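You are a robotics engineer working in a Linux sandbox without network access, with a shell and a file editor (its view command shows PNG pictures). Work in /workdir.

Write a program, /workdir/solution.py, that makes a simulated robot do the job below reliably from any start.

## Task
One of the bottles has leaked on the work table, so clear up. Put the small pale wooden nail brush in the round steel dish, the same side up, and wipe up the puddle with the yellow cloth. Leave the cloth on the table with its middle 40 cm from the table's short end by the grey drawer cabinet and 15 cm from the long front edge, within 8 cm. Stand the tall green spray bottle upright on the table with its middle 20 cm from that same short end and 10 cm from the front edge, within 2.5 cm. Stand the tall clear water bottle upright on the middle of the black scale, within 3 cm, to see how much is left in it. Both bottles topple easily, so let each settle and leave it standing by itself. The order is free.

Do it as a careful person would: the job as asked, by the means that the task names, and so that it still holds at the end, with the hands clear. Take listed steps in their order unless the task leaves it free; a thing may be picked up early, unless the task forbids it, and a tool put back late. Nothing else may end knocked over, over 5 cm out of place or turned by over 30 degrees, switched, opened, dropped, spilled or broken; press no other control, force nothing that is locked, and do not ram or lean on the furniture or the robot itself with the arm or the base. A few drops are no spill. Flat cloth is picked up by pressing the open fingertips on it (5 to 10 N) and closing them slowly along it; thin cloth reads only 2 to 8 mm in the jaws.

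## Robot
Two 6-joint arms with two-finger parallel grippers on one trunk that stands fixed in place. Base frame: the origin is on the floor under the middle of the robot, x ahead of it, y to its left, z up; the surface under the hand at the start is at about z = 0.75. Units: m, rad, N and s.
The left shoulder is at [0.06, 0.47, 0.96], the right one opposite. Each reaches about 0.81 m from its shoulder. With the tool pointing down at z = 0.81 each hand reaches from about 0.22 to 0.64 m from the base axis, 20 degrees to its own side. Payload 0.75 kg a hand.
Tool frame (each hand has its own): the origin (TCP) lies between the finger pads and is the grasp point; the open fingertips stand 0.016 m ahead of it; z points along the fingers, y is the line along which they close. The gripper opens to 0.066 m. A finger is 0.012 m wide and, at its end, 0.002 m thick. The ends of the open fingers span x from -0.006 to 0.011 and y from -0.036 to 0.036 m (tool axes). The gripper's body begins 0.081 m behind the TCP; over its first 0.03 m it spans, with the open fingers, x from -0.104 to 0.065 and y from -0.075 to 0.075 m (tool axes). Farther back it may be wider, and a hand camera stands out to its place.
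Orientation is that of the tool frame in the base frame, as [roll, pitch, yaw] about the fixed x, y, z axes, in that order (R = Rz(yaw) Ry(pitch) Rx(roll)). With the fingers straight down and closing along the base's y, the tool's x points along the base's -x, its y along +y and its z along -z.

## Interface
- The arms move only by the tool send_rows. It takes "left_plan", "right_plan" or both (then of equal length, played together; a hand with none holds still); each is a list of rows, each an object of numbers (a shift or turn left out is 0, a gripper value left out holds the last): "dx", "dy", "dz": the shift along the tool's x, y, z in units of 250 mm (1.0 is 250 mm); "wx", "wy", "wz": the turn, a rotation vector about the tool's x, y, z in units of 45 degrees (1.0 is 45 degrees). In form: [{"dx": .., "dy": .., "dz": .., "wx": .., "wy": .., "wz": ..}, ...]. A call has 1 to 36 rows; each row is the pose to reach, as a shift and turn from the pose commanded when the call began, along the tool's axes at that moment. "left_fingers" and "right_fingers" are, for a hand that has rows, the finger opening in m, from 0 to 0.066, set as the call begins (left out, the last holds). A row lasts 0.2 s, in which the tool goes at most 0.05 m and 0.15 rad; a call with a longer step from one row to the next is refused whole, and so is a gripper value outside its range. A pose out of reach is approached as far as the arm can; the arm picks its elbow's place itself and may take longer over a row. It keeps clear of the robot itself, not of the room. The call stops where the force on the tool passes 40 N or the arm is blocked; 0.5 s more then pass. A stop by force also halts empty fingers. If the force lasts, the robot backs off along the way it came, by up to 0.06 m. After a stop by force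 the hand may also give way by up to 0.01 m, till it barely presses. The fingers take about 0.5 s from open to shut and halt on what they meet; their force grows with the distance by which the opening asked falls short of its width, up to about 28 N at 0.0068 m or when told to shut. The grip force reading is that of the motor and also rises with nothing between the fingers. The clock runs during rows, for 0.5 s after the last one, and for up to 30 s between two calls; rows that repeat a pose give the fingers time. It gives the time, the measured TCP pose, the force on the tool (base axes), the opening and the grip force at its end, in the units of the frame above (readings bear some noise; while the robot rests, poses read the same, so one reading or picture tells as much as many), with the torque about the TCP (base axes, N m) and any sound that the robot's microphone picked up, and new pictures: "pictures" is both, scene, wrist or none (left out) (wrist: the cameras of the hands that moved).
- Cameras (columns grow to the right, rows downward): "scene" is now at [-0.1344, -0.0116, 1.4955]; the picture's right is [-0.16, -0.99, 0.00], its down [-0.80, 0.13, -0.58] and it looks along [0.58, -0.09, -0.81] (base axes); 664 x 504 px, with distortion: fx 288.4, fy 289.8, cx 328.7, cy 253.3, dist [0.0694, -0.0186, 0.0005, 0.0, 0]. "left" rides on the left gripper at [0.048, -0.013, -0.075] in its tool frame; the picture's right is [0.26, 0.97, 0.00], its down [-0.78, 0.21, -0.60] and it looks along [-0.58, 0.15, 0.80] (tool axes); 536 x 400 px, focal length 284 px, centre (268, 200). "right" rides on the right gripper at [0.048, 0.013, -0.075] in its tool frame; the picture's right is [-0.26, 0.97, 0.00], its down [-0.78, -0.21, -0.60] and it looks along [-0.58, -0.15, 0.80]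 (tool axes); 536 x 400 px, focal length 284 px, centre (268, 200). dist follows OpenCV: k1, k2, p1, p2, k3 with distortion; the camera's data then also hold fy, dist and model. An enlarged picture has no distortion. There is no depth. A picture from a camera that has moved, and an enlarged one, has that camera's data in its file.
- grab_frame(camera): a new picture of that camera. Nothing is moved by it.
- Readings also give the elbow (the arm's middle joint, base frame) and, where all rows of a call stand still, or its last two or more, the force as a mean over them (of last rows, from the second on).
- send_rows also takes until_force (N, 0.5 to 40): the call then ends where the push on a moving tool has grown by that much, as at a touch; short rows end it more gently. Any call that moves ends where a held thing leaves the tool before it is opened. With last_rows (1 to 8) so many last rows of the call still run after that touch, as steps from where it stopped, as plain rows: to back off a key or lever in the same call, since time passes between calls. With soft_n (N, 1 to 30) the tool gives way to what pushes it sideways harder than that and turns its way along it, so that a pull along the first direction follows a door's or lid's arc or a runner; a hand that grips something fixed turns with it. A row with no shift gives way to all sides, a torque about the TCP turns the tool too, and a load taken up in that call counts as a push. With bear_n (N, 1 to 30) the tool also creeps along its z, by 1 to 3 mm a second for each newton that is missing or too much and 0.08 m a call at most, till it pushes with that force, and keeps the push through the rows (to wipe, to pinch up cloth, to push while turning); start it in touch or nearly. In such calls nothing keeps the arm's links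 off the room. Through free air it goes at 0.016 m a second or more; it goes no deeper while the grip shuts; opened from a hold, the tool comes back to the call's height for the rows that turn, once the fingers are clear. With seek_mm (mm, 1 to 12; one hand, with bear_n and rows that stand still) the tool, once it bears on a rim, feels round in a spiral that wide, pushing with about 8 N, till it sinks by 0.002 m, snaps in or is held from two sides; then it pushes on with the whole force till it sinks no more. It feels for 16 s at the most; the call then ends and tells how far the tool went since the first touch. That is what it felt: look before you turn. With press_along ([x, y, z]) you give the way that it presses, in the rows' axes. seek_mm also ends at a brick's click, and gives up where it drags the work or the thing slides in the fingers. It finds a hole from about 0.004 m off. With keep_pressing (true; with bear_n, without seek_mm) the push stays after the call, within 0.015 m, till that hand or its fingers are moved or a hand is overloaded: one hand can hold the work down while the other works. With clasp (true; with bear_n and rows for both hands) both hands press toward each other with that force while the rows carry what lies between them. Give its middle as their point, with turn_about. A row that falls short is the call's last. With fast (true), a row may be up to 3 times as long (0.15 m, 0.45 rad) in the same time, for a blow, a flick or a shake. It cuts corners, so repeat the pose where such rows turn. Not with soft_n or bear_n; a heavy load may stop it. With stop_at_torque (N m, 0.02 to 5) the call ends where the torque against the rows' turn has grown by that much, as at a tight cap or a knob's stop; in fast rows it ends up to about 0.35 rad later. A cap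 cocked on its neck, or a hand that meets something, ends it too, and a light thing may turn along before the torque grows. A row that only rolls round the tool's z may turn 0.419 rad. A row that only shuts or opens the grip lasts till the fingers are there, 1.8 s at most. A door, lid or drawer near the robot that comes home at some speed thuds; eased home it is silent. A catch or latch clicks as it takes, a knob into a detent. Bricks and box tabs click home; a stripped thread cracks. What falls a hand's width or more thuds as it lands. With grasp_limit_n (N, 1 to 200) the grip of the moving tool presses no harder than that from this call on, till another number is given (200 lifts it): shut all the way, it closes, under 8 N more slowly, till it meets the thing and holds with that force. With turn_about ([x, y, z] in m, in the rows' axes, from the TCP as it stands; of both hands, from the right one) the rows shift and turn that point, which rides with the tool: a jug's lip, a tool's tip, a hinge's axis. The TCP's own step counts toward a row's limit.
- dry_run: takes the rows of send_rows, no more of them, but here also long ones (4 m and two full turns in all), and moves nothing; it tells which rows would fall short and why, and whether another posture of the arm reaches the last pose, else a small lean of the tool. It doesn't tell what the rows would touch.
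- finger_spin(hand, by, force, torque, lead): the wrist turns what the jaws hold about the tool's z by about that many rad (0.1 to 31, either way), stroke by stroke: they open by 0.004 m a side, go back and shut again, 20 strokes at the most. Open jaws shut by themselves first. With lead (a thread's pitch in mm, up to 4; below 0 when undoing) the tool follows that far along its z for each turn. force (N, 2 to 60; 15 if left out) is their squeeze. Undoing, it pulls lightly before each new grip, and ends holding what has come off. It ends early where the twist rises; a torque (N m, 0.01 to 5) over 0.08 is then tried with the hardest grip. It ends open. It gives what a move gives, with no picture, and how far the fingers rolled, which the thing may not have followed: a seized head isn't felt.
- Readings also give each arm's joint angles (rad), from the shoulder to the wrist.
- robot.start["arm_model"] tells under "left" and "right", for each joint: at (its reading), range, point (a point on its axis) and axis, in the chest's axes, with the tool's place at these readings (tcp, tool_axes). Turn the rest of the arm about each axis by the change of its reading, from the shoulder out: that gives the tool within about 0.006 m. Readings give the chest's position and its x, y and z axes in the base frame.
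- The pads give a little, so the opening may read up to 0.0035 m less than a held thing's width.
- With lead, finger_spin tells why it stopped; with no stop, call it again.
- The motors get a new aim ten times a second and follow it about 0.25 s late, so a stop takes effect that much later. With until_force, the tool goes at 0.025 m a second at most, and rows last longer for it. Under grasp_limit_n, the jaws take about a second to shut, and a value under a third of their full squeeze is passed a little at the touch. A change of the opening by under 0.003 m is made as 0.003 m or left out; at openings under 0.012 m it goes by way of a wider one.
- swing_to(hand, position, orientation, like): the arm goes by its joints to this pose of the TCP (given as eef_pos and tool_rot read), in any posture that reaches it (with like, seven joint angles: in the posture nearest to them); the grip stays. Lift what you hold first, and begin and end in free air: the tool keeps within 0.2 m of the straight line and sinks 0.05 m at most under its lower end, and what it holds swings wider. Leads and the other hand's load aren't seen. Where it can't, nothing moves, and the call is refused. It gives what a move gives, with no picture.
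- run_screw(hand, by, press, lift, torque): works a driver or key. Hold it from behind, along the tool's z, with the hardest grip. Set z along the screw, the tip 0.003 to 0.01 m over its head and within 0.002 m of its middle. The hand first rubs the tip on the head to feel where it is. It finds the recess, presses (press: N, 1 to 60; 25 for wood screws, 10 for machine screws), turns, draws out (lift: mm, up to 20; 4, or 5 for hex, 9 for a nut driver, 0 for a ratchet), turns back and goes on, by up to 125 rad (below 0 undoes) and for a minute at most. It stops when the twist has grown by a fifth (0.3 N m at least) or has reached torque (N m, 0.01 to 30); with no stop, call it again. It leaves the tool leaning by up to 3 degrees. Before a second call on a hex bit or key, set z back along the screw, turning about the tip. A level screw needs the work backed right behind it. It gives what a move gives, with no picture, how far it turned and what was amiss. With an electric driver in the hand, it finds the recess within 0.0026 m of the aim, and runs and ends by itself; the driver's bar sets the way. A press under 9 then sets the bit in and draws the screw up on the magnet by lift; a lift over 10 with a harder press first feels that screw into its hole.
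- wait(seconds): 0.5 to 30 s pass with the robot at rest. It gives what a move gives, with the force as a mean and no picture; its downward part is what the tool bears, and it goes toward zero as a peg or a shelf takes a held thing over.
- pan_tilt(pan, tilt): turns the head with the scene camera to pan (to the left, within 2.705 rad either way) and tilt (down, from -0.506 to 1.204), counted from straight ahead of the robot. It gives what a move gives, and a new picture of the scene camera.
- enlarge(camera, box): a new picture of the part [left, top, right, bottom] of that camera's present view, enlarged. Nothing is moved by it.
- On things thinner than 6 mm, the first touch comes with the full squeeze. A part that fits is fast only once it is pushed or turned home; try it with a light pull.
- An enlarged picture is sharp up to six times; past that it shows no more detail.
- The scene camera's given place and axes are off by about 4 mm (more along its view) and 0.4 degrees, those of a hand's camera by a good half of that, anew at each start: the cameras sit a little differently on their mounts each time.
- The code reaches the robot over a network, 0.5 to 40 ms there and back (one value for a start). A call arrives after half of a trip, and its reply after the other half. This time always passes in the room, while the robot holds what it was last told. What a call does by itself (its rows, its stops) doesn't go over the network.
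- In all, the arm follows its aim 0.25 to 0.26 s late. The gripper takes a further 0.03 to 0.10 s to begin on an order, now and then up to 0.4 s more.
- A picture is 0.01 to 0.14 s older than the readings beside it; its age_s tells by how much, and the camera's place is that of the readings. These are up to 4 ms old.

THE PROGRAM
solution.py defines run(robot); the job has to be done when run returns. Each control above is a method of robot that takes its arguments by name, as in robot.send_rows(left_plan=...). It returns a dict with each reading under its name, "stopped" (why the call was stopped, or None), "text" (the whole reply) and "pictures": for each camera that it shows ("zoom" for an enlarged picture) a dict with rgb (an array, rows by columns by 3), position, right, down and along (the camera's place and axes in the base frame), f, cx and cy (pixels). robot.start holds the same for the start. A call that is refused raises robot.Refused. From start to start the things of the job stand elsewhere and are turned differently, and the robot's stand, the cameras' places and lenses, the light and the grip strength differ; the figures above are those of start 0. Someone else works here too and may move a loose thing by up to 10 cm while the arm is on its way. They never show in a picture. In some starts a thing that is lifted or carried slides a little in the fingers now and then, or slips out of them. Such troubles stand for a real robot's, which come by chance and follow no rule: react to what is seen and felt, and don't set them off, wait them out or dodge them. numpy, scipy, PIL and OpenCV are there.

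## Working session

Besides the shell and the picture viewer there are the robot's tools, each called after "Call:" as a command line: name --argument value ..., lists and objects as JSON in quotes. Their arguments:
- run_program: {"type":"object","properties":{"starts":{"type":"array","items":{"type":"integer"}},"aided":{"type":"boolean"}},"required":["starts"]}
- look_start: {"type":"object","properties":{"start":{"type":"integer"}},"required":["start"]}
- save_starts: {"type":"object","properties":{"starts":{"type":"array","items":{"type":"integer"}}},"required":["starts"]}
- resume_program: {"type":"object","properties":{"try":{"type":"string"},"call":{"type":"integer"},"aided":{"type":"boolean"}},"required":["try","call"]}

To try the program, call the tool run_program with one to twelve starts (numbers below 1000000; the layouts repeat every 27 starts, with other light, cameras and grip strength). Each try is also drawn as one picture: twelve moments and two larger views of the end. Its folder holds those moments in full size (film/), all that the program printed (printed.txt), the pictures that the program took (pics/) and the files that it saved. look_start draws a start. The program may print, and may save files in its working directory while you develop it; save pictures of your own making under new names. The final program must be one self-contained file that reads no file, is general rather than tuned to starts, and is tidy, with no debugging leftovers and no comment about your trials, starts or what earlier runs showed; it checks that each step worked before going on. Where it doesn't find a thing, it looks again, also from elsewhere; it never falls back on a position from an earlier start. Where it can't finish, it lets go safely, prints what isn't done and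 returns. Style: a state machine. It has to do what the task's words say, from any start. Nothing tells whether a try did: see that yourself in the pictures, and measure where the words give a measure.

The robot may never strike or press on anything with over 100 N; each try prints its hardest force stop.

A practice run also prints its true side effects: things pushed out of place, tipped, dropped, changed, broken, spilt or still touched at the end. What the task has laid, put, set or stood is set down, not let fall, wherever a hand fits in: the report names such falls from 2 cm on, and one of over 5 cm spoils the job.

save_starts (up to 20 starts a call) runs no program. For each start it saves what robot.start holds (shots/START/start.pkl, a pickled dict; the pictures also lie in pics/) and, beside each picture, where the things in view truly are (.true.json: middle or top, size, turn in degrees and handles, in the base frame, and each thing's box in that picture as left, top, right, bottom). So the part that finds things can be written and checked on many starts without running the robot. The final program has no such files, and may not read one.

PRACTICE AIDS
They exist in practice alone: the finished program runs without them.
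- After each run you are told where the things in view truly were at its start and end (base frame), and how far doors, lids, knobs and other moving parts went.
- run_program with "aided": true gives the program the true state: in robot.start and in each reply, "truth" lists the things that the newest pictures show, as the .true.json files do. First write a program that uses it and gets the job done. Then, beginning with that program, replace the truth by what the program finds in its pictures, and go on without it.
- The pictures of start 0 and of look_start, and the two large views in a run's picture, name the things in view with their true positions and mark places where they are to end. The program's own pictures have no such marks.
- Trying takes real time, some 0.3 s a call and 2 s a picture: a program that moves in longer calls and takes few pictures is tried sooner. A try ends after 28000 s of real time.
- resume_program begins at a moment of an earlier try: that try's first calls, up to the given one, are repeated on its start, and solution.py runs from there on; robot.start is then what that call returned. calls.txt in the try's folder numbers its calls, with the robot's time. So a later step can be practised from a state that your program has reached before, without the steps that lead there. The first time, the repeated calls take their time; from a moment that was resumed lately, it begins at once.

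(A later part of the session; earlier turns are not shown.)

```bash
cd /workdir && wc -l src/*.py && cat src/1_geometry.py && cat src/2_vision.py
```

```text
  211 src/1_geometry.py
  393 src/2_vision.py
  254 src/3_arm.py
  152 src/4_plan.py
  417 src/5_job.py
 1427 total
"""Clears up after a leaked bottle.

The water bottle goes on the scale, the brush in the dish and the spray bottle to its place by
the table's corner; then the puddle is wiped up and the cloth is laid down.

All places are in the base frame as the head camera sees it. The arms' readings are too rough for
that frame, so each hand finds its own pose by matching the grain of the table top.
"""
from collections import Counter
from contextlib import suppress
from dataclasses import dataclass, replace
from functools import cached_property
from itertools import islice, product

import cv2
import numpy as np
from numpy.lib.stride_tricks import sliding_window_view
from scipy.optimize import least_squares, minimize
from scipy.spatial.transform import Rotation

TABLE_Z = 0.75
DECK_FRONT, DECK_Z = 0.18, 0.83         # the robot's own deck, on which the arms stand
UP = np.array([0.0, 0.0, 1.0])


# ------------------------------------------------------------------------------------ geometry

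def turn(vector):
    return cv2.Rodrigues(np.asarray(vector, float))[0]


def turn_vector(matrix):
    return cv2.Rodrigues(matrix)[0].ravel()


def about_z(angle):
    c, s = np.cos(angle), np.sin(angle)
    return np.array([[c, -s, 0.0], [s, c, 0.0], [0.0, 0.0, 1.0]])


def direction(angle):
    return np.array([np.cos(angle), np.sin(angle), 0.0])


def bearing(vector):
    return np.arctan2(vector[1], vector[0])


def wrapped(angle):
    return (angle + np.pi) % (2 * np.pi) - np.pi


def apart(a, b):
    """The level distance between points."""
    return np.linalg.norm(np.asarray(a)[..., :2] - np.asarray(b)[..., :2], axis=-1)


def at_height(point, z):
    return np.array([point[0], point[1], z])


@dataclass(frozen=True)
class Pose:
    p: np.ndarray
    R: np.ndarray

    @staticmethod
    def of_tool(point, heading, lean=0.0):
        """Fingers down, the hand's camera facing `heading`, the fingers tipped that way by `lean`."""
        return Pose(np.asarray(point, float),
                    about_z(heading) @ turn([0.0, -lean, 0.0]) @ np.diag([-1.0, 1.0, -1.0]))

    @property
    def heading(self):
        return wrapped(bearing(self.R[:, 1]) - np.pi / 2)

    def raised(self, height):
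        return Pose(self.p + height * UP, self.R)

    def toward(self, other, part):
        return Pose(self.p + part * (other.p - self.p),
                    self.R @ turn(part * turn_vector(self.R.T @ other.R)))

    def steps_to(self, other, length, angle):
        return int(np.ceil(max(np.linalg.norm(other.p - self.p) / length,
                               np.linalg.norm(turn_vector(self.R.T @ other.R)) / angle, 1)))


def in_steps(path, length, angle):
    """The poses along a path, the first left out, at most `length` and `angle` apart."""
    poses = []
    for a, b in zip(path, path[1:]):
        count = a.steps_to(b, length, angle)
        poses += [a.toward(b, (i + 1) / count) for i in range(count)]
    return poses


def box(x0, x1, half_width, z0, z1):
    return np.array(list(product((x0, x1), (-half_width, half_width), (z0, z1))))


def rings(*levels, x=0.0):
    """Points on level ellipses, each given as (height, half length, half width)."""
    angles = np.arange(20) * np.pi / 10
    return np.array([[x + a * np.cos(t), b * np.sin(t), z] for z, a, b in levels for t in angles])


def slab(half_length, half_width, radius, z0, z1):
    """Points on a block with rounded upright edges."""
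    centres = np.array([half_length - radius, half_width - radius, 0.0])
    return np.array([np.sign(direction(t)) * centres + radius * direction(t) + z * UP
                     for t in (np.arange(16) + 0.5) * np.pi / 8 for z in (z0, z1)])


# -------------------------------------------------------------------------------------- things

@dataclass(frozen=True, eq=False)
class Kind:
    """A thing's shape, about the middle of its foot and with its length along x."""
    name: str
    parts: tuple                # (colour, points of a convex part): what is seen of it
    bulk: np.ndarray            # points all over it: what others must keep clear of
    half_size: tuple            # of its outline from above: length, width
    symmetry: int = 1           # how many turns look alike; 0 if it is round
    grip: tuple = None          # the point that it is held by
    grip_width: float = 0.0
    opening: float = 0.066      # of the fingers, to go round it
    squeeze: float = 200.0      # the limit of the grip's force
    lift: float = 0.014         # of its foot over what lies beneath, while it is carried
    passes: float = 0.025       # the height of what it may be carried over
    seat: float = 0.0           # the height at which it bears another thing
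    least_likeness: float = 0.5


WATER = Kind(
    'water bottle',
    parts=(('yellow', rings((0.2, 0.016, 0.016), (0.2135, 0.016, 0.016))),),
    bulk=rings(*[(z, 0.032, 0.032) for z in np.arange(0.0, 0.16, 0.025)],
               (0.175, 0.024, 0.024), (0.195, 0.016, 0.016), (0.216, 0.016, 0.016)),
    half_size=(0.033, 0.033), symmetry=0, grip=(0.0, 0.0, 0.205), grip_width=0.029)
SPRAY = Kind(
    'spray bottle',
    parts=(('green', rings((0.003, 0.037, 0.025), (0.09, 0.039, 0.026), (0.14, 0.015, 0.014),
                           (0.16, 0.013, 0.013), x=0.009)),
           ('orange', rings((0.16, 0.016, 0.016), (0.181, 0.016, 0.016), x=0.009)),
           ('orange', box(-0.05, -0.036, 0.008, 0.207, 0.224)),
           ('orange', box(-0.036, -0.027, 0.006, 0.16, 0.198)),
           ('white', np.vstack([box(-0.036, 0.025, 0.012, 0.196, 0.225),
                                box(0.025, 0.048, 0.011, 0.185, 0.205)]))),
    bulk=np.vstack([rings(*[(z, 0.039, 0.026) for z in np.arange(0.0, 0.13, 0.025)], x=0.009),
                    rings(*[(z, 0.05, 0.017) for z in (0.155, 0.18, 0.2, 0.225)])]),
    half_size=(0.05, 0.026), grip=(0.009, 0.0, 0.207), grip_width=0.024, least_likeness=0.55)
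BRUSH = Kind(
    'brush',
    parts=(('pale', np.vstack([slab(0.0465, 0.0175, 0.012, 0.02, 0.029),
                               slab(0.042, 0.0135, 0.009, 0.018, 0.034)])),),
    bulk=np.vstack([slab(half, 0.018, 0.005, 0.0, 0.034) for half in (0.0475, 0.025, 0.005)]),
    half_size=(0.048, 0.018), symmetry=2, grip=(0.0, 0.0, 0.025), grip_width=0.035,
    opening=0.056, squeeze=8.0, passes=0.045, least_likeness=0.8)
SCALE = Kind(
    'scale',
    parts=(('black', slab(0.108, 0.083, 0.015, 0.015, 0.018)),),
    bulk=np.array(list(product(np.linspace(-0.11, 0.11, 9), np.linspace(-0.085, 0.085, 7), [0.018]))),
    half_size=(0.11, 0.085), symmetry=2, seat=0.018, least_likeness=0.7)
DISH = Kind(
    'dish',
    parts=(),
    bulk=rings((0.0, 0.062, 0.062), (0.014, 0.03, 0.03), (0.042, 0.075, 0.075)),
    half_size=(0.075, 0.075), symmetry=0, seat=0.014)
CLOTH = Kind(
    'cloth',
    parts=(),
    bulk=np.zeros((0, 3)),
    half_size=(0.07, 0.07), symmetry=0, grip=(0.0, 0.0, 0.018), lift=0.15, passes=0.045)
DISH_RIM = 0.042
PAN_OFFSET = 0.012              # from the scale's middle toward its pan's, away from the display


@dataclass(frozen=True)
class Thing:
    kind: Kind
    foot: np.ndarray
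    yaw: float = 0.0

    def placed(self, points):
        return self.foot + np.asarray(points) @ about_z(self.yaw).T

    @property
    def bulk(self):
        return self.placed(self.kind.bulk)

    def gaps(self, points):
        """How far points lie outside its outline, seen from above."""
        length, width = self.kind.half_size
        x, y, _ = ((points - self.foot) @ about_z(self.yaw)).T
        return np.hypot(np.maximum(np.abs(x) - length + width, 0.0), y) - width


@dataclass(frozen=True)
class Table:
    """The table's frame: its front corner by the cabinet, and the way from there to its back."""
    corner: np.ndarray
    inward: float

    def spot(self, from_end, from_front):
        return self.corner + about_z(self.inward) @ [from_front, -from_end, 0.0]

    def from_front(self, points):
        return (points - self.corner) @ direction(self.inward)


# -------------------------------------------------------------------------------------- vision

# hue in degrees, saturation and value, each from and to; a colour may have several such ranges
COLOURS = {
    'yellow': [((49, 85), (135, 255), (90, 255))],
    'orange': [((26, 49), (135, 255), (110, 255)), ((49, 57), (155, 255), (110, 255))],
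    'green': [((115, 175), (90, 255), (30, 255))],
    'white': [((-30, 330), (0, 60), (170, 255)), ((175, 235), (60, 105), (170, 255))],
    'pale': [((31, 48), (18, 108), (125, 255)), ((48, 110), (18, 85), (125, 255))],
    'yellowish': [((33, 95), (50, 255), (60, 255))],
    'cloth': [((48, 95), (85, 190), (55, 255))],
    'black': [((120, 290), (0, 140), (1, 70))],
    'reddish': [((-30, 30), (35, 255), (1, 255))],
    'wood': [((-12, 27), (95, 255), (65, 255))],
}


class Grid:
    """A level raster over the table: rows run toward the robot, columns to its right."""
    FAR, NEAR, LEFT, RIGHT = 0.82, 0.12, 0.60, -0.56

    def __init__(self, cell):
        self.cell = cell
        self.shape = (round((self.FAR - self.NEAR) / cell), round((self.LEFT - self.RIGHT) / cell))

    def points(self, rows, columns, z=TABLE_Z):
        x, y = self.FAR - self.cell * np.asarray(rows), self.LEFT - self.cell * np.asarray(columns)
        return np.stack([x, y, np.full_like(x, z)], axis=-1)

    def plane(self, z=TABLE_Z):
        return self.points(*np.indices(self.shape), z)


FINE, COARSE = Grid(0.001), Grid(0.002)


class View:
    """A picture without distortion, and where it was taken from. Black stands for hidden."""

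    def __init__(self, rgb, position, axes, focal, centre):
        self.rgb, self.position, self.axes, self.focal, self.centre = rgb, position, axes, focal, centre
        self.masks = {}

    @staticmethod
    def of(picture):
        return View(np.maximum(picture['rgb'], 1), np.array(picture['position']),
                    np.array([picture['right'], picture['down'], picture['along']]),
                    picture['f'], np.array([picture['cx'], picture['cy']]) - 0.5)

    @staticmethod
    def joined(tiles, focal=900.0, size=(1700, 700)):
        """One view out of enlarged parts of the head camera's, without the robot's deck."""
        centre = np.array([size[0] / 2, size[1] * 0.68])
        rgb = np.zeros((size[1], size[0], 3), np.uint8)
        for tile in tiles:
            scale = focal / tile.focal
            cv2.warpAffine(tile.rgb, np.c_[scale * np.eye(2), centre - scale * tile.centre], size,
                           rgb, cv2.INTER_LINEAR, cv2.BORDER_TRANSPARENT)
        view = View(rgb, tiles[0].position, tiles[0].axes, focal, centre)
        deck = view.outline(box(0.0, DECK_FRONT + 0.004, 0.6, DECK_Z, DECK_Z))
        cv2.fillConvexPoly(rgb, deck, (0, 0, 0), cv2.LINE_8, 4)
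        return view

    def moved(self, rotation, shift):
        return View(self.rgb, self.position + shift, self.axes @ rotation.T, self.focal, self.centre)

    def without(self, things):
        rgb = self.rgb.copy()
        for thing in filter(None, things):
            hull = self.outline(thing.bulk)
            cv2.fillConvexPoly(rgb, hull, (0, 0, 0), cv2.LINE_8, 4)
            cv2.polylines(rgb, [hull], True, (0, 0, 0), 7, cv2.LINE_8, 4)
        return View(rgb, self.position, self.axes, self.focal, self.centre)

    def project(self, points):
        q = (np.asarray(points) - self.position) @ self.axes.T
        return self.centre + self.focal * q[..., :2] / np.maximum(q[..., 2:], 0.01)

    def outline(self, points):
        """The hull of some points, in sixteenths of a pixel."""
        return cv2.convexHull(np.int32(16 * np.clip(self.project(points), -1500, 2000)))[:, 0]

    def frames(self, points):
        pixels = self.project(points)
        return np.all((pixels >= 0) & (pixels < self.rgb.shape[1::-1]))

    def rays(self, pixels):
        rays = (np.asarray(pixels, float) - self.centre) / self.focal @ self.axes[:2] + self.axes[2]
        return rays / np.linalg.norm(rays, axis=-1, keepdims=True)

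    def on_plane(self, pixels, z):
        rays = self.rays(pixels)
        return self.position + rays * (z - self.position[2]) / np.minimum(rays[..., 2:], -0.01)

    def sample(self, image, points):
        return cv2.remap(image, self.project(points).astype(np.float32), None, cv2.INTER_LINEAR)

    @cached_property
    def shown(self):
        return cv2.erode(np.uint8(self.rgb.all(axis=2)), np.ones((5, 5)))

    @cached_property
    def smooth(self):
        return cv2.GaussianBlur(np.float32(self.rgb), (0, 0), 0.7)

    @cached_property
    def hsv(self):
        hsv = cv2.cvtColor(self.smooth, cv2.COLOR_RGB2HSV)
        hsv[..., 0] = (hsv[..., 0] + 30) % 360 - 30
        hsv[..., 1] *= 255
        return hsv

    def mask(self, colour, blur=0.0):
        if (colour, blur) not in self.masks:
            mask = self.shown & np.max([cv2.inRange(self.hsv, *zip(*limits)) for limits in COLOURS[colour]], axis=0)
            self.masks[colour, blur] = cv2.GaussianBlur(np.float32(mask), (0, 0), blur) if blur else mask
        return self.masks[colour, blur]

    def telling(self, colour):
        """Where the colour would be recognised: not hidden, and not in too deep a shade for it."""
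        if colour not in self.masks:
            _, _, (darkest, _) = COLOURS[colour][0]
            self.masks[colour] = self.shown & (self.mask('reddish') | (self.hsv[..., 2] >= darkest))
        return self.masks[colour]

    @cached_property
    def tabletop(self):
        """The hull of the wood."""
        plane = COARSE.plane()
        wood = cv2.morphologyEx(self.sample(self.mask('wood'), plane), cv2.MORPH_OPEN, disc(9))
        return cv2.convexHull(np.float32(plane[wood > 0][:, :2]))

    def allows(self, thing):
        """Whether a thing can be there: on the table, and not where this view shows bare wood."""
        if self.tabletop is None or cv2.pointPolygonTest(self.tabletop, tuple(thing.foot[:2]), False) < 0:
            return False
        middles = [thing.placed(points).mean(axis=0) for _, points in thing.kind.parts[:1]]
        return all(self.sample(self.mask('wood', 1.5), middle[None, None]).item() < 0.9 for middle in middles)

    @cached_property
    def grain(self):
        """Landmarks on the bare table top: their places and their descriptors."""
        plane = FINE.plane()
        grey = cv2.cvtColor(self.sample(self.rgb, plane), cv2.COLOR_RGB2GRAY)
        grey = cv2.createCLAHE(2.0, (12, 12)).apply(grey)
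        bare = cv2.morphologyEx(self.sample(self.mask('reddish'), plane), cv2.MORPH_CLOSE, disc(7))
        bare = cv2.erode(bare, disc(9))
        left, top, width, height = cv2.boundingRect(bare)
        if min(width, height) < 20:
            return np.zeros((0, 3)), None
        window = np.s_[top:top + height, left:left + width]
        marks, descriptors = cv2.SIFT_create(contrastThreshold=0.01).detectAndCompute(grey[window], bare[window])
        columns, rows = np.array([mark.pt for mark in marks]).reshape(-1, 2).T
        return FINE.points(top + rows, left + columns), descriptors


class Balance:
    """Evens out one camera's colour cast by the robot's own grey, and its brightness by the wood."""
    GREY, WOOD_RED = np.array([0.81, 1.0, 1.13]), 138.0

    def __init__(self):
        self.greys, self.woods = [], []

    def learn(self, view):
        colours = np.float32(view.rgb[::4, ::4]).reshape(-1, 3)
        red, green, blue = colours.T
        grey = colours[(blue > 0.85 * red) & (blue > 0.8 * green) & (green > 30) & (blue < 230)]
        if len(grey) > 500:
            self.greys.append(np.median(grey / grey[:, 1:2], axis=0))
        colours = view.sample(view.rgb, COARSE.plane()[100:280:2, 80:480:2]).reshape(-1, 3)
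        wood = colours[colours[:, 0] > np.maximum(1.15 * colours[:, 1:].max(axis=1), 30)]
        if len(wood) > 1500:
            self.woods.append(np.median(wood[:, 0]))

    def applied(self, view):
        gains = (self.GREY / np.median(self.greys or [self.GREY], axis=0)) ** 0.75
        gains *= self.WOOD_RED / np.median(self.woods or [self.WOOD_RED]) / gains[0]
        trace('gains', gains)
        rgb = np.uint8(np.clip(np.ceil(view.rgb * np.float32(gains)), 0, 255))
        return View(rgb, view.position, view.axes, view.focal, view.centre)


def disc(size):
    return cv2.getStructuringElement(cv2.MORPH_ELLIPSE, (size, size))


def blobs(mask, thinnest):
    """A mask for each connected part of a mask, the largest first."""
    _, labels, stats, _ = cv2.connectedComponentsWithStats(
        cv2.morphologyEx(np.uint8(mask), cv2.MORPH_OPEN, disc(thinnest)))
    for label in 1 + np.argsort(-stats[1:, cv2.CC_STAT_AREA]):
        yield np.uint8(labels == label)


def likeness(view, thing):
    """How well a thing's parts, drawn into the view, overlap the colours there: 0 to 1."""
    parts = sorted(((colour, thing.placed(points)) for colour, points in thing.kind.parts),
                   key=lambda part: -np.linalg.norm(part[1].mean(axis=0) - view.position))
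    outlines = [(colour, view.outline(points)) for colour, points in parts]
    total = weight = 0.0
    for colour in dict(outlines):
        own = np.vstack([hull for c, hull in outlines if c == colour]) // 16
        low = np.clip(own.min(axis=0) - 12, 0, view.rgb.shape[1::-1])
        high = np.clip(own.max(axis=0) + 12, 0, view.rgb.shape[1::-1])
        if (high - low).min() < 16:
            continue
        drawn = np.zeros((high - low)[::-1], np.uint8)
        for c, hull in outlines:
            cv2.fillConvexPoly(drawn, np.int32(hull - 16 * low), int(c == colour), cv2.LINE_8, 4)
        window = np.s_[low[1]:high[1], low[0]:high[0]]
        seen = view.mask(colour, 1.5)[window]
        whole, area = np.count_nonzero(drawn), np.count_nonzero(drawn & view.telling(colour)[window])
        shared = float((drawn * seen).sum())
        either = max(area, 0.6 * whole, 1) + float(seen.sum()) - shared
        total += shared / np.sqrt(either)
        weight += np.sqrt(either)
    return total / max(weight, 1.0)


def fitted(view, guess):
    """The likeness and the thing, shifted and turned from a guess till it fits the view best."""
    steps = np.diag([0.008, 0.008, 0.15])[:3 if guess.kind.symmetry else 2]

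    def varied(x):
        dx, dy, spin = x @ steps
        return Thing(guess.kind, guess.foot + [dx, dy, 0.0], guess.yaw + spin)

    x = np.zeros(len(steps))
    for size in (1.0, -0.4):
        simplex = x + size * np.vstack([0 * x, np.eye(len(x))])
        x = minimize(lambda v: -likeness(view, varied(v)), x, method='Nelder-Mead',
                     options={'initial_simplex': simplex, 'xatol': 0.03, 'fatol': 1.0}).x
    return likeness(view, varied(x)), varied(x)


def slide(first, later, thing):
    """How far a held thing has moved down between two views from the hand that holds it."""
    drops = np.arange(-0.004, 0.036, 0.001)
    shared, either = np.zeros((2, len(drops)))
    for colour, points in thing.kind.parts:
        part = thing.placed(points)
        around = cv2.fillConvexPoly(np.zeros_like(first.shown), first.outline(part), 1, cv2.LINE_8, 4)
        rows, columns = 3 * np.argwhere((cv2.dilate(around, disc(31)) & first.telling(colour))[::3, ::3]).T
        if len(rows):
            distance = np.linalg.norm(part.mean(axis=0) - first.position)
            moved = first.position + distance * first.rays(np.c_[columns, rows]) - drops[:, None, None] * UP
            was, now = first.mask(colour, 1.5)[rows, columns], first.sample(later.mask(colour, 1.5), moved)
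            telling = first.sample(later.telling(colour), moved)
            shared += (telling * np.minimum(was, now)).sum(axis=1)
            either += (telling * np.maximum(was, now)).sum(axis=1)
    trace('slide', drops[np.argmax(shared / np.maximum(either, 1.0))] * 1e3, np.max(shared / np.maximum(either, 1.0)))
    return max(drops[np.argmax(shared / np.maximum(either, 1.0))], 0.0)


def find_thing(view, chart, kind, support=None):
    """The best fit of a kind of thing to the blobs of its first colour, or None.

    It stands on `support` where its place in the view allows that, else on the table."""
    colour, points = kind.parts[0]
    middle = (points.min(axis=0) + points.max(axis=0)) / 2
    yaws = np.arange(0.0, 2 * np.pi / kind.symmetry, np.pi / 8) if kind.symmetry else [0.0]
    guesses = []
    for blob in islice(blobs(view.mask(colour), 7), 10):
        pixel = np.argwhere(blob).mean(axis=0)[::-1]
        floor = TABLE_Z + (support.kind.seat if support else 0.0)
        if support and support.gaps(view.on_plane(pixel, floor + middle[2])) > -0.01:
            floor = TABLE_Z
        spot = at_height(view.on_plane(pixel, floor + middle[2]), floor)
        guesses += [Thing(kind, spot - about_z(yaw) @ at_height(middle, 0.0), yaw) for yaw in yaws]
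    guesses = sorted(filter(chart.allows, guesses), key=lambda guess: -likeness(view, guess))
    fits = [fitted(view, guess) for guess in guesses[:4]]
    score, thing = max((fit for fit in fits if view.frames(fit[1].placed(points))),
                       key=lambda fit: fit[0], default=(0.0, None))
    trace('find', kind.name, score)
    return thing if score >= kind.least_likeness else None


def find_dish(view):
    """The dish, by the circle of its rim, or None."""
    plane = COARSE.plane(TABLE_Z + DISH_RIM)
    top = cv2.GaussianBlur(view.sample(view.smooth, plane), (0, 0), 0.7)
    shown = np.float32(cv2.erode(view.sample(view.shown & ~view.mask('yellowish'), plane), disc(5)))
    slope = cv2.Sobel(top, -1, 1, 0) + 1j * cv2.Sobel(top, -1, 0, 1)
    edges = shown * (slope ** 2).sum(axis=2) / ((np.abs(slope) ** 2).sum(axis=2) + 70.0 ** 2)
    radius = DISH.half_size[0] / COARSE.cell
    span = np.arange(-round(radius) - 4, round(radius) + 5)
    offsets = span[None, :] + 1j * span[:, None]
    ring = np.exp(-0.5 * (np.abs(offsets) - radius) ** 2)
    ring /= ring.sum()
    rim = ring * np.exp(2j * np.angle(offsets))

    def summed(image, kernel):
        return cv2.filter2D(np.float32(image), -1, np.float32(kernel), borderType=cv2.BORDER_CONSTANT)

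    score = (summed(edges.real, rim.real) + summed(edges.imag, rim.imag)) / np.maximum(summed(shown, ring), 0.7)
    row, column = np.unravel_index(score.argmax(), score.shape)
    trace('find', 'dish', score.max())
    return Thing(DISH, COARSE.points(row, column)) if score.max() >= 0.3 else None


def find_cloth(view):
    """The points of the table that the cloth covers, or None."""
    top = view.sample(view.mask('cloth'), COARSE.plane(TABLE_Z + 0.005))
    blob = next(blobs(cv2.morphologyEx(top, cv2.MORPH_CLOSE, disc(3)), 7), None)
    if blob is None or blob.sum() * COARSE.cell ** 2 < 0.003:
        return None
    return COARSE.points(*np.nonzero(blob))


def find_clutter(view):
    """Points on top of whatever small or flat things lie on the table."""
    plane = COARSE.plane()
    covered = cv2.morphologyEx(view.sample(view.shown & ~view.mask('reddish'), plane), cv2.MORPH_OPEN, disc(7))
    return plane[::3, ::3][covered[::3, ::3] > 0] + 0.02 * UP


def find_liquid(view):
    """The points of each wet spot, the largest first: sharply greyer than the wood around it."""
    plane = FINE.plane()
    greyness = view.sample(view.smooth[..., 2] / (view.smooth[..., 0] + 1), plane)
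    wood, shown = view.sample(view.mask('wood'), plane) > 0, view.sample(view.shown, plane) > 0
    if not wood.any():
        return []
    wet = (view.sample(view.mask('reddish'), plane) > 0) & (greyness > np.median(greyness[wood]) + 0.19)
    spots = []
    for blob in islice(blobs(wet, 6), 60):
        around = (cv2.dilate(blob, disc(11)) > cv2.dilate(blob, disc(5))) & shown
        if not around.any() or wood[around].mean() < 0.7:
            continue
        if np.median(greyness[blob > 0]) - np.median(greyness[around]) > 0.18:
            spots.append(FINE.points(*np.nonzero(blob)))
    return spots


def find_edge(view, inside, outward, length):
    """Where the wood ends and the grey of the room begins, going from a point on the table in
    about the direction `outward`: a point on the edge and the direction square to it, or None."""
    reach = np.arange(0.0, 0.4, 0.001)[:, None, None]
    along = np.linspace(-length / 2, length / 2, 120)[None, :, None]
    angles = outward + np.radians(np.arange(-8.0, 8.1, 0.25))
    red, blue = view.smooth[..., 0], view.smooth[..., 2]
    masks = np.float32(np.dstack([(blue > 0.88 * red) & (blue > 40), view.mask('wood') > 0]))
    grey, wood = np.array([view.sample(masks, inside + reach * direction(angle) + along * direction(angle + np.pi / 2))
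                           .mean(axis=1) for angle in angles]).transpose(2, 0, 1)
    wood_beyond = sliding_window_view(wood[:, 8:], 30, axis=1).max(axis=2)
    rise = (grey[:, 4:-33] - grey[:, :-37]) * (wood_beyond < 0.15)      # a lamp's glare has wood beyond it
    trace('edge', rise.max())
    clear = rise.max(axis=0) > 0.33
    if not clear.any():
        return None
    first = clear.argmax()
    nearest = rise[:, first:first + 6]
    row, column = np.unravel_index(nearest.argmax(), nearest.shape)
    return inside + reach[first + column + 2].item() * direction(angles[row]), angles[row]


def uncovered(before, now):
    """Whether a place that something covered in one view is bare in a later one."""
    plane = COARSE.plane()
    covered = before.sample(before.shown & ~before.mask('reddish'), plane)
    blob = next(blobs(covered & now.sample(now.mask('wood'), plane), 5), None)
    trace('uncovered', 0 if blob is None else blob.sum() * COARSE.cell ** 2 * 1e4)
    return blob is not None and blob.sum() * COARSE.cell ** 2 > 0.0006


def locate_camera(view, chart):
    """A hand camera's view, moved so that it agrees with the head camera's, or None."""
    (seen, descriptors), (known, known_descriptors) = view.grain, chart.grain
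    if min(len(seen), len(known)) < 25:
        return None
    pairs = np.array([(a.queryIdx, a.trainIdx)
                      for a, b in cv2.BFMatcher().knnMatch(descriptors, known_descriptors, k=2)
                      if a.distance < 0.85 * b.distance], int).reshape(-1, 2)
    pairs = pairs[apart(seen[pairs[:, 0]], known[pairs[:, 1]]) < 0.07]
    if len(pairs) < 25:
        return None
    pixels, points = view.project(seen[pairs[:, 0]]), known[pairs[:, 1]]
    _, agree = cv2.findHomography(points[:, :2].copy(), pixels, cv2.RANSAC, 2.0)
    if agree is None or agree.sum() < 25:
        return None
    pixels, points = pixels[agree[:, 0] > 0], points[agree[:, 0] > 0]

    def misfit(x):
        return np.r_[(view.moved(turn(x[:3]), x[3:]).project(points) - pixels).ravel(),
                     x[:3] / 0.03, x[3:] / 0.005]

    x = least_squares(misfit, np.zeros(6), loss='soft_l1', f_scale=0.5).x
    trace('marks', len(points))
    if np.linalg.norm(x[:3]) > 0.17 or np.linalg.norm(x[3:]) > 0.03:
        return None
    return view.moved(turn(x[:3]), x[3:])
```

```bash
cd /workdir && cat src/3_arm.py src/4_plan.py
```

```text
# --------------------------------------------------------------------------------------- robot

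TRAVEL_Z = 1.05                 # the fingertips pass over both bottles at this height of the tool
FREE, SLOW, GENTLE = (0.04, 0.12), (0.015, 0.08), (0.012, 0.07)     # shift and turn in one row


class Trouble(Exception):
    """A step has not worked. The job goes on from a fresh look at the table."""


class Link:
    """The robot's controls, and its newest readings."""

    def __init__(self, robot):
        self.robot, self.readings = robot, dict(robot.start)

    def __call__(self, control, **arguments):
        try:
            reply = getattr(self.robot, control)(**arguments)
        except self.robot.Refused as refusal:
            raise Trouble(f'{control} was refused: {refusal}') from refusal
        self.readings.update(reply)
        return reply


class Head:
    """The head camera, turned to the table once and for all."""
    STRIPS = ((0.18, 0.62), (-0.2, 0.22), (-0.56, -0.16))

    def __init__(self, link):
        self.link, self.balance = link, Balance()
        self.whole = View.of(link('pan_tilt', pan=0.0, tilt=0.95)['pictures']['scene'])
        self.balance.learn(self.whole)

    def look(self):
        tiles = []
        for strip in self.STRIPS:
            pixels = self.whole.project(list(product((0.19, 0.86), strip, [TABLE_Z])))
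            corners = np.clip([pixels.min(axis=0), pixels.max(axis=0)], 0, self.whole.rgb.shape[1::-1])
            reply = self.link('enlarge', camera='scene', box=[int(c) for c in corners.ravel()])
            tiles.append(View.of(reply['pictures']['zoom']))
        return self.balance.applied(View.joined(tiles))


class Arm:
    """One arm. Poses are true ones: the readings with their measured error taken off."""
    UPPER_ARM, FOREARM, HAND, THICKNESS = 0.3058, 0.3001, 0.1997, 0.04
    REACH = 0.578                       # of the wrist; farther out, friction reads as an overload
    PLAY = np.array([0.021, 0.008])     # how far friction keeps shoulder and elbow behind their aims
    # lowest and highest corners, in the tool's axes: fingertips, fingers, gripper body
    BOXES = np.array([[[-0.008, -0.036, -0.03], [0.012, 0.036, 0.016]],
                      [[-0.02, -0.06, -0.081], [0.02, 0.06, -0.03]],
                      [[-0.104, -0.075, -0.2], [0.065, 0.075, -0.078]]])

    def __init__(self, link, side):
        self.link, self.side, self.balance = link, side, Balance()
        self.shoulder = np.add(link.readings['chest position'], link.readings['arm_model'][side]['point'][1])
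        self.rest = Pose.of_tool([0.33, 0.44 * np.sign(self.shoulder[1]), 1.12], 0.0)
        self.error = np.zeros((2, 3))       # turn and shift, in axes that swing with the arm
        self.lead = np.zeros(2)             # of the aims of shoulder and elbow, within their play

    # where it is

    @property
    def gap(self):
        return self.link.readings[f'{self.side}_finger_gap']

    @property
    def reading(self):
        return Pose(np.array(self.link.readings[f'{self.side}_eef_pos']),
                    Rotation.from_euler('xyz', self.link.readings[f'{self.side}_tool_rot']).as_matrix())

    @property
    def pose(self):
        return self.with_error(self.reading, 1)

    def swing(self, pose):
        return bearing(pose.p - self.shoulder)

    def roll(self, pose):
        return wrapped(pose.heading - self.swing(pose))

    def with_error(self, pose, sign):
        twist, shift = sign * self.error @ about_z(self.swing(pose)).T
        return Pose(pose.p + shift, turn(twist) @ pose.R)

    def look(self, chart):
        """The hand camera's view and whether the grain was matched, which renews the error."""
        raw = View.of(self.link('grab_frame', camera=self.side)['pictures'][self.side])
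        self.balance.learn(raw)
        raw, read, pose = self.balance.applied(raw), self.reading, self.pose
        rotation = pose.R @ read.R.T
        view = raw.moved(rotation, pose.p + rotation @ (raw.position - read.p) - raw.position)
        located = locate_camera(view, chart)
        if located:
            view, rotation = located, located.axes.T @ raw.axes
            shift = view.position + rotation @ (read.p - raw.position) - read.p
            self.error = np.array([turn_vector(rotation), shift]) @ about_z(self.swing(read))
        trace('look', self.side, located is not None, np.degrees(self.error[0]), self.error[1] * 1e3)
        return view, located is not None

    # what it can do

    def span(self, pose):
        """From the shoulder to the wrist."""
        return pose.p - self.HAND * pose.R[:, 2] - self.shoulder

    def pitches(self, pose):
        """The rise of the upper arm, and the inner angle of the elbow."""
        span, a, b = self.span(pose), self.UPPER_ARM, self.FOREARM
        c = np.linalg.norm(span)
        angles = np.arccos(np.clip([(a * a + c * c - b * b) / (2 * a * c),
                                    (a * a + b * b - c * c) / (2 * a * b)], -1.0, 1.0))
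        return angles + [np.arcsin(span[2] / c), 0.0]

    def elbow(self, pose):
        rise = self.pitches(pose)[0]
        return self.shoulder + self.UPPER_ARM * (np.cos(rise) * direction(bearing(self.span(pose)))
                                                 + np.sin(rise) * UP)

    def reaches(self, pose):
        pose = self.with_error(pose, -1)
        span = self.span(pose)
        if not 0.2 < np.linalg.norm(span) < self.REACH or abs(wrapped(pose.heading - bearing(span))) > 2.6:
            return False
        upper_arm = self.elbow(pose) - self.shoulder
        return upper_arm[2] > 0.058 and 0.3 < np.arccos((span - upper_arm) @ pose.R[:, 2] / self.FOREARM) < 2.1

    def strain(self, pose):
        """A cost for being stretched out, leaning, and rolled away from the arm's own direction."""
        return (12 * max(np.linalg.norm(self.span(pose)) - 0.54, 0.0)
                + 0.6 * np.arccos(min(-pose.R[2, 2], 1.0))
                + 0.1 * self.roll(pose) ** 2)

    def drawn_in(self, pose):
        """The pose, moved level toward the shoulder as far as it must to be in reach."""
        span = self.span(self.with_error(pose, -1))
        most = np.sqrt(max((self.REACH - 0.003) ** 2 - span[2] ** 2, 0.0))
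        return Pose(pose.p - max(np.hypot(*span[:2]) - most, 0.0) * direction(bearing(span)), pose.R)

    def over(self, pose):
        """The pose drawn back along the fingers to the travelling height."""
        back = max(TRAVEL_Z - pose.p[2], 0.0) / pose.R[2, 2]
        return self.drawn_in(Pose(pose.p + back * pose.R[:, 2], pose.R))

    def clearance(self, pose, points):
        """The least distance of the hand and the arm from some points."""
        local = ((points - pose.p) @ pose.R)[:, None]
        outside = np.maximum(np.maximum(self.BOXES[:, 0] - local, local - self.BOXES[:, 1]), 0.0)
        least, elbow = np.sqrt((outside ** 2).sum(axis=2).min()), self.elbow(pose)
        for end in (self.shoulder, self.shoulder + self.span(pose)):
            link = end - elbow
            part = np.clip((points - elbow) @ link / (link @ link), 0.0, 1.0)
            distances = np.linalg.norm(points - elbow - part[:, None] * link, axis=1)
            least = min(least, distances.min() - self.THICKNESS)
        return least

    # moving

    def led(self, pose, lead):
        """The pose with shoulder and elbow turned on by a lead."""
        axis = direction(bearing(self.span(pose)) - np.pi / 2)
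        for pivot, angle in ((self.elbow(pose), lead[1]), (self.shoulder, lead[0])):
            rotation = turn(angle * axis)
            pose = Pose(pivot + rotation @ (pose.p - pivot), rotation @ pose.R)
        return pose

    def send(self, start, aims, fingers=None, **options):
        """Takes the commanded pose, which is `start`, through aims."""
        if fingers is not None:
            options[f'{self.side}_fingers'] = fingers
        aims = in_steps([start, *aims], 0.048, 0.145)
        for first in range(0, len(aims), 36):
            base = aims[first - 1] if first else start
            rows = [np.r_[(aim.p - base.p) @ base.R / 0.25, turn_vector(base.R.T @ aim.R) / (np.pi / 4)]
                    for aim in aims[first:first + 36]]
            if 'bear_n' in options:
                options['press_along'] = (-UP @ base.R).tolist()
            plan = [dict(zip(('dx', 'dy', 'dz', 'wx', 'wy', 'wz'), row.tolist())) for row in rows]
            reply = self.link('send_rows', **{f'{self.side}_plan': plan}, **options)
            if reply['stopped']:
                self.lead = np.zeros(2)
                raise Trouble(f'the {self.side} arm was stopped: {reply["stopped"]}')

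    def follow(self, poses, **options):
        """Goes through poses, one in each row. Where a joint turns back, its aim crosses its play."""
        lead, pitches, aims = self.lead, self.pitches(self.reading), []
        for pose in poses:
            aim = self.with_error(pose, -1)
            lead = np.clip(lead + 10 * (self.pitches(aim) - pitches), -self.PLAY, self.PLAY)
            pitches = self.pitches(aim)
            aims.append(self.led(aim, lead))
        self.send(self.led(self.reading, self.lead), aims, **options)
        self.lead = np.clip(lead + pitches - self.pitches(self.reading), -self.PLAY, self.PLAY)
        trace('at', self.side, self.pose.p, (self.pose.p - poses[-1].p) * 1e3, self.gap)

    def press(self, poses, force, **options):
        """Goes through poses while the tool creeps down till it bears with a force."""
        self.send(self.reading, [self.with_error(pose, -1) for pose in poses], bear_n=force, **options)
        self.lead = self.PLAY * np.sign(self.pitches(self.reading.raised(-0.01)) - self.pitches(self.reading))
        trace('at', self.side, self.pose.p, (self.pose.p - poses[-1].p) * 1e3, self.gap)

    def move(self, *path, pace=FREE, **options):
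        self.follow(in_steps([self.pose, *path], *pace) + [path[-1]], **options)

    def glide(self, goal):
        """Moves with a soft start and end, for a load that swings or topples."""
        start = self.pose
        count = start.steps_to(goal, *GENTLE) + 2
        self.follow([start.toward(goal, (1 - np.cos(np.pi * (i + 1) / count)) / 2) for i in range(count)])

    def settle_at(self, goal, tolerance=0.002):
        """Moves, and then makes up for what the soft joints have left."""
        for _ in range(5):
            self.move(goal, pace=SLOW)
            if np.linalg.norm(self.pose.p - goal.p) < tolerance:
                break
        if np.linalg.norm(self.pose.p - goal.p) > tolerance + 0.008:
            raise Trouble(f'the {self.side} hand does not get to its place')

    def grip(self, opening, seconds, force=200.0):
        self.follow([self.pose] * round(seconds / 0.2), fingers=opening, grasp_limit_n=force)

    def touch_down(self, force, kind):
        """Sinks till a kind of thing, in the fingers or under them, bears on something."""
        for rows in [12] + [8] * 12:
            pose = self.pose
            if pose.p[2] < TABLE_Z + kind.grip[2] - 0.025:
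                break
            self.press([pose] * rows, force)
            if pose.p[2] - self.pose.p[2] < 0.001:
                return
        raise Trouble(f'the {self.side} hand finds nothing to bear on')

    def rise(self):
        """Goes up to the travelling height: straight up as far as the arm reaches."""
        pose = self.pose
        if pose.p[2] < TRAVEL_Z - 0.02:
            heights = np.linspace(0.0, TRAVEL_Z - pose.p[2], int((TRAVEL_Z - pose.p[2]) / 0.03) + 2)
            self.move(*[self.drawn_in(pose.raised(height)) for height in heights[1:]])

    def travel(self, goal, **options):
        """Goes to a high pose over everything on the table, rolling the way that the wrist can."""
        self.rise()
        halfway = self.pose.toward(goal, 0.5)
        roll = (self.link.readings[f'{self.side}_joint angles'][-1] + self.roll(goal)) / 2
        path = [self.pose, Pose.of_tool(halfway.p, self.swing(halfway) + roll), goal]
        self.move(*[self.drawn_in(pose) for pose in in_steps(path, 0.035, 0.11)], **options)

    def park(self):
        if np.linalg.norm(self.pose.p - self.rest.p) > 0.05:
            self.travel(self.rest)


# ------------------------------------------------------------------------------------ planning

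DECK_EDGE = np.array([[DECK_FRONT, y, DECK_Z] for y in np.arange(-0.6, 0.6, 0.015)])
MARGINS = (0.03, 0.018, 0.008)          # room left to other things: the widest that can be had
LEANS = (0.0, 0.15, -0.15, 0.3, -0.3, 0.45, -0.45, 0.55)
PINCH_Z = TABLE_Z + CLOTH.grip[2]


@dataclass(frozen=True)
class Move:
    """How a thing gets somewhere: the tool's poses as it takes it, carries it and lets it go."""
    arm: Arm
    thing: Thing
    goal: Thing
    grasp: Pose
    route: list
    release: Pose
    cost: float


def obstacles(things, lowest=0.016):
    points = np.vstack([DECK_EDGE] + [thing.bulk for thing in things])
    return points[points[:, 2] > TABLE_Z + lowest]


def way_down(arm, grasp):
    """The poses on the way to a grasp: high up, where the hand looks, just short of it, at it."""
    short = Pose(grasp.p - 0.045 * grasp.R[:, 2], grasp.R)
    looking = arm.drawn_in(Pose(grasp.p - 0.065 * grasp.R[:, 2] - 0.02 * direction(grasp.heading), grasp.R))
    return [arm.over(looking), looking, short, grasp]


def is_clear(arm, path, points, margin):
    poses = path[:1] + in_steps(path, 0.03, 0.2)
    return all(map(arm.reaches, poses)) and all(arm.clearance(pose, points) >= margin for pose in poses[1:])


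def carried(thing, grasp, pose):
    """Where a thing that was taken at `grasp` is with the tool at `pose`."""
    spin = pose.heading - grasp.heading
    return Thing(thing.kind, pose.p + about_z(spin) @ (thing.foot - grasp.p), thing.yaw + spin)


def find_route(arm, thing, grasp, release, others, margin):
    """A level way for a held thing, straight or by one corner, clear of the others; or None."""
    height = max(grasp.p[2], release.p[2]) + thing.kind.lift
    start, end = (Pose(at_height(pose.p, height), pose.R) for pose in (grasp, release))
    if thing.kind is CLOTH:
        start = arm.drawn_in(start)
    points = obstacles(others, thing.kind.passes)
    in_the_way = points[points[:, 0] > DECK_FRONT]

    def room(pose):
        return carried(thing, grasp, pose).gaps(in_the_way).min(initial=1.0)

    needed = min(margin, room(start) - 0.002, room(end) - 0.002)
    if room(end) < 0.005 and thing.kind is not CLOTH:
        return None
    if not (is_clear(arm, [grasp, start], points, margin) and is_clear(arm, [end, release], points, margin)):
        return None
    halfway = start.toward(end, 0.5)
    corners = [Pose(halfway.p + size * direction(angle), halfway.R)
               for size in (0.04, 0.08, 0.13) for angle in np.arange(8) * np.pi / 4]
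    for route in [[start, end]] + [[start, corner, end] for corner in corners]:
        if (all(room(pose) >= needed for pose in in_steps(route, 0.015, 0.2))
                and is_clear(arm, route, points, margin)):
            return route
    return None


def stretches(move, clutter, others):
    """The route in short stretches, each end just high enough for what lies beneath: its pose, and
    whether the thing could be set down there on the bare table."""
    kind = move.thing.kind
    beneath = np.vstack([clutter] + [thing.bulk for thing in others if thing.kind.bulk[:, 2].max() < kind.passes])
    poses = move.route[:1] + in_steps(move.route, 0.03, 0.3)
    floors = [beneath[carried(move.thing, move.grasp, pose).gaps(beneath) < 0.018, 2].max(initial=TABLE_Z)
              for pose in poses]
    return [(Pose(at_height(pose.p, max(floors[max(i - 1, 0):i + 2]) + kind.lift + kind.grip[2]), pose.R),
             floors[i] == TABLE_Z) for i, pose in enumerate(poses)]


def plan_move(arms, thing, foot, others, margins=MARGINS):
    """The easiest way for either arm to take a thing and stand it at `foot`, or None."""
    kind = thing.kind
    headings = thing.yaw + np.arange(0.0, 2 * np.pi, np.pi if kind.symmetry else np.pi / 6)
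    options = []
    for arm, heading, lean in product(arms, headings, LEANS):
        grasp = Pose.of_tool(thing.placed(kind.grip), heading, lean)
        if not arm.reaches(grasp):
            continue
        for spin in np.arange(-9, 10) * 0.3:
            goal = Thing(kind, foot, thing.yaw + spin)
            release = Pose(goal.placed(kind.grip), about_z(spin) @ grasp.R)
            if arm.reaches(release):
                cost = arm.strain(grasp) + arm.strain(release) + 0.15 * abs(spin)
                options.append(Move(arm, thing, goal, grasp, [], release, cost))
    options.sort(key=lambda move: move.cost)
    points = obstacles(others)
    for margin in margins:
        approachable, routes_tried = {}, 0
        for move in options:
            arm, key = move.arm, id(move.grasp)
            if key not in approachable:
                approachable[key] = is_clear(arm, way_down(arm, move.grasp), points, margin)
            if not approachable[key] or not is_clear(arm, way_down(arm, move.release), points, margin):
                continue
            route = find_route(arm, thing, move.grasp, move.release, others, margin)
            if route:
                return replace(move, route=route, cost=move.cost + 20 * (MARGINS[0] - margin))
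            routes_tried += 1
            if routes_tried == 25:
                break
    return None


def free_spots(chart, table, wet):
    """Places on the bare table with room for a thing to stand, and a cost for being wet."""
    plane = COARSE.plane()
    bare = cv2.morphologyEx(chart.sample(chart.mask('reddish'), plane), cv2.MORPH_CLOSE, disc(5))
    roomy = cv2.distanceTransform(bare, cv2.DIST_L2, 5) * COARSE.cell > 0.05
    spots = plane[::12, ::12][roomy[::12, ::12]]
    spots = spots[table.from_front(spots) > 0.07]
    return [(spot, 0.0 if wet is None else 30 * max(0.055 - apart(spot, wet).min(initial=1.0), 0.0))
            for spot in spots]


def plan_wipe(arms, cloth, wet, goal, others):
    """A pinch on the cloth, and the way to carry it to where it wipes the wet place; or None."""
    middle = cloth[apart(cloth, cloth.mean(axis=0)).argmin()]
    points = obstacles(others)
    stroke_ends = [at_height(point, PINCH_Z) for point in (*wet, goal)]
    for margin, arm in product(MARGINS, arms):
        swing = bearing(middle - arm.shoulder)
        nearer = [cloth[apart(cloth, middle - back * direction(swing)).argmin()] for back in (0.0, 0.02, 0.035)]
        pinches = [Pose.of_tool(at_height(point, PINCH_Z), swing + roll, lean)
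                   for point, roll, lean in product(nearer, (0.0, 0.5, -0.5, 1.0, -1.0), LEANS)]
        pinches.sort(key=lambda pose: arm.strain(pose) + 8 * apart(pose.p, middle))
        pinch = next((pose for pose in pinches if is_clear(arm, way_down(arm, pose), points, margin)), None)
        if pinch is None:
            continue
        thing = Thing(CLOTH, at_height(pinch.p, TABLE_Z))
        wipes = [Pose.of_tool(stroke_ends[0], heading, lean)
                 for heading, lean in product(np.arange(-8, 8) * np.pi / 8, LEANS)]
        for wipe in sorted(wipes, key=arm.strain):
            if all(is_clear(arm, [Pose(end, wipe.R)] * 2, points, margin) for end in stroke_ends):
                route = find_route(arm, thing, pinch, wipe, others, margin)
                if route:
                    return Move(arm, thing, Thing(CLOTH, goal), pinch, route, wipe, 0.0)
    return None
```

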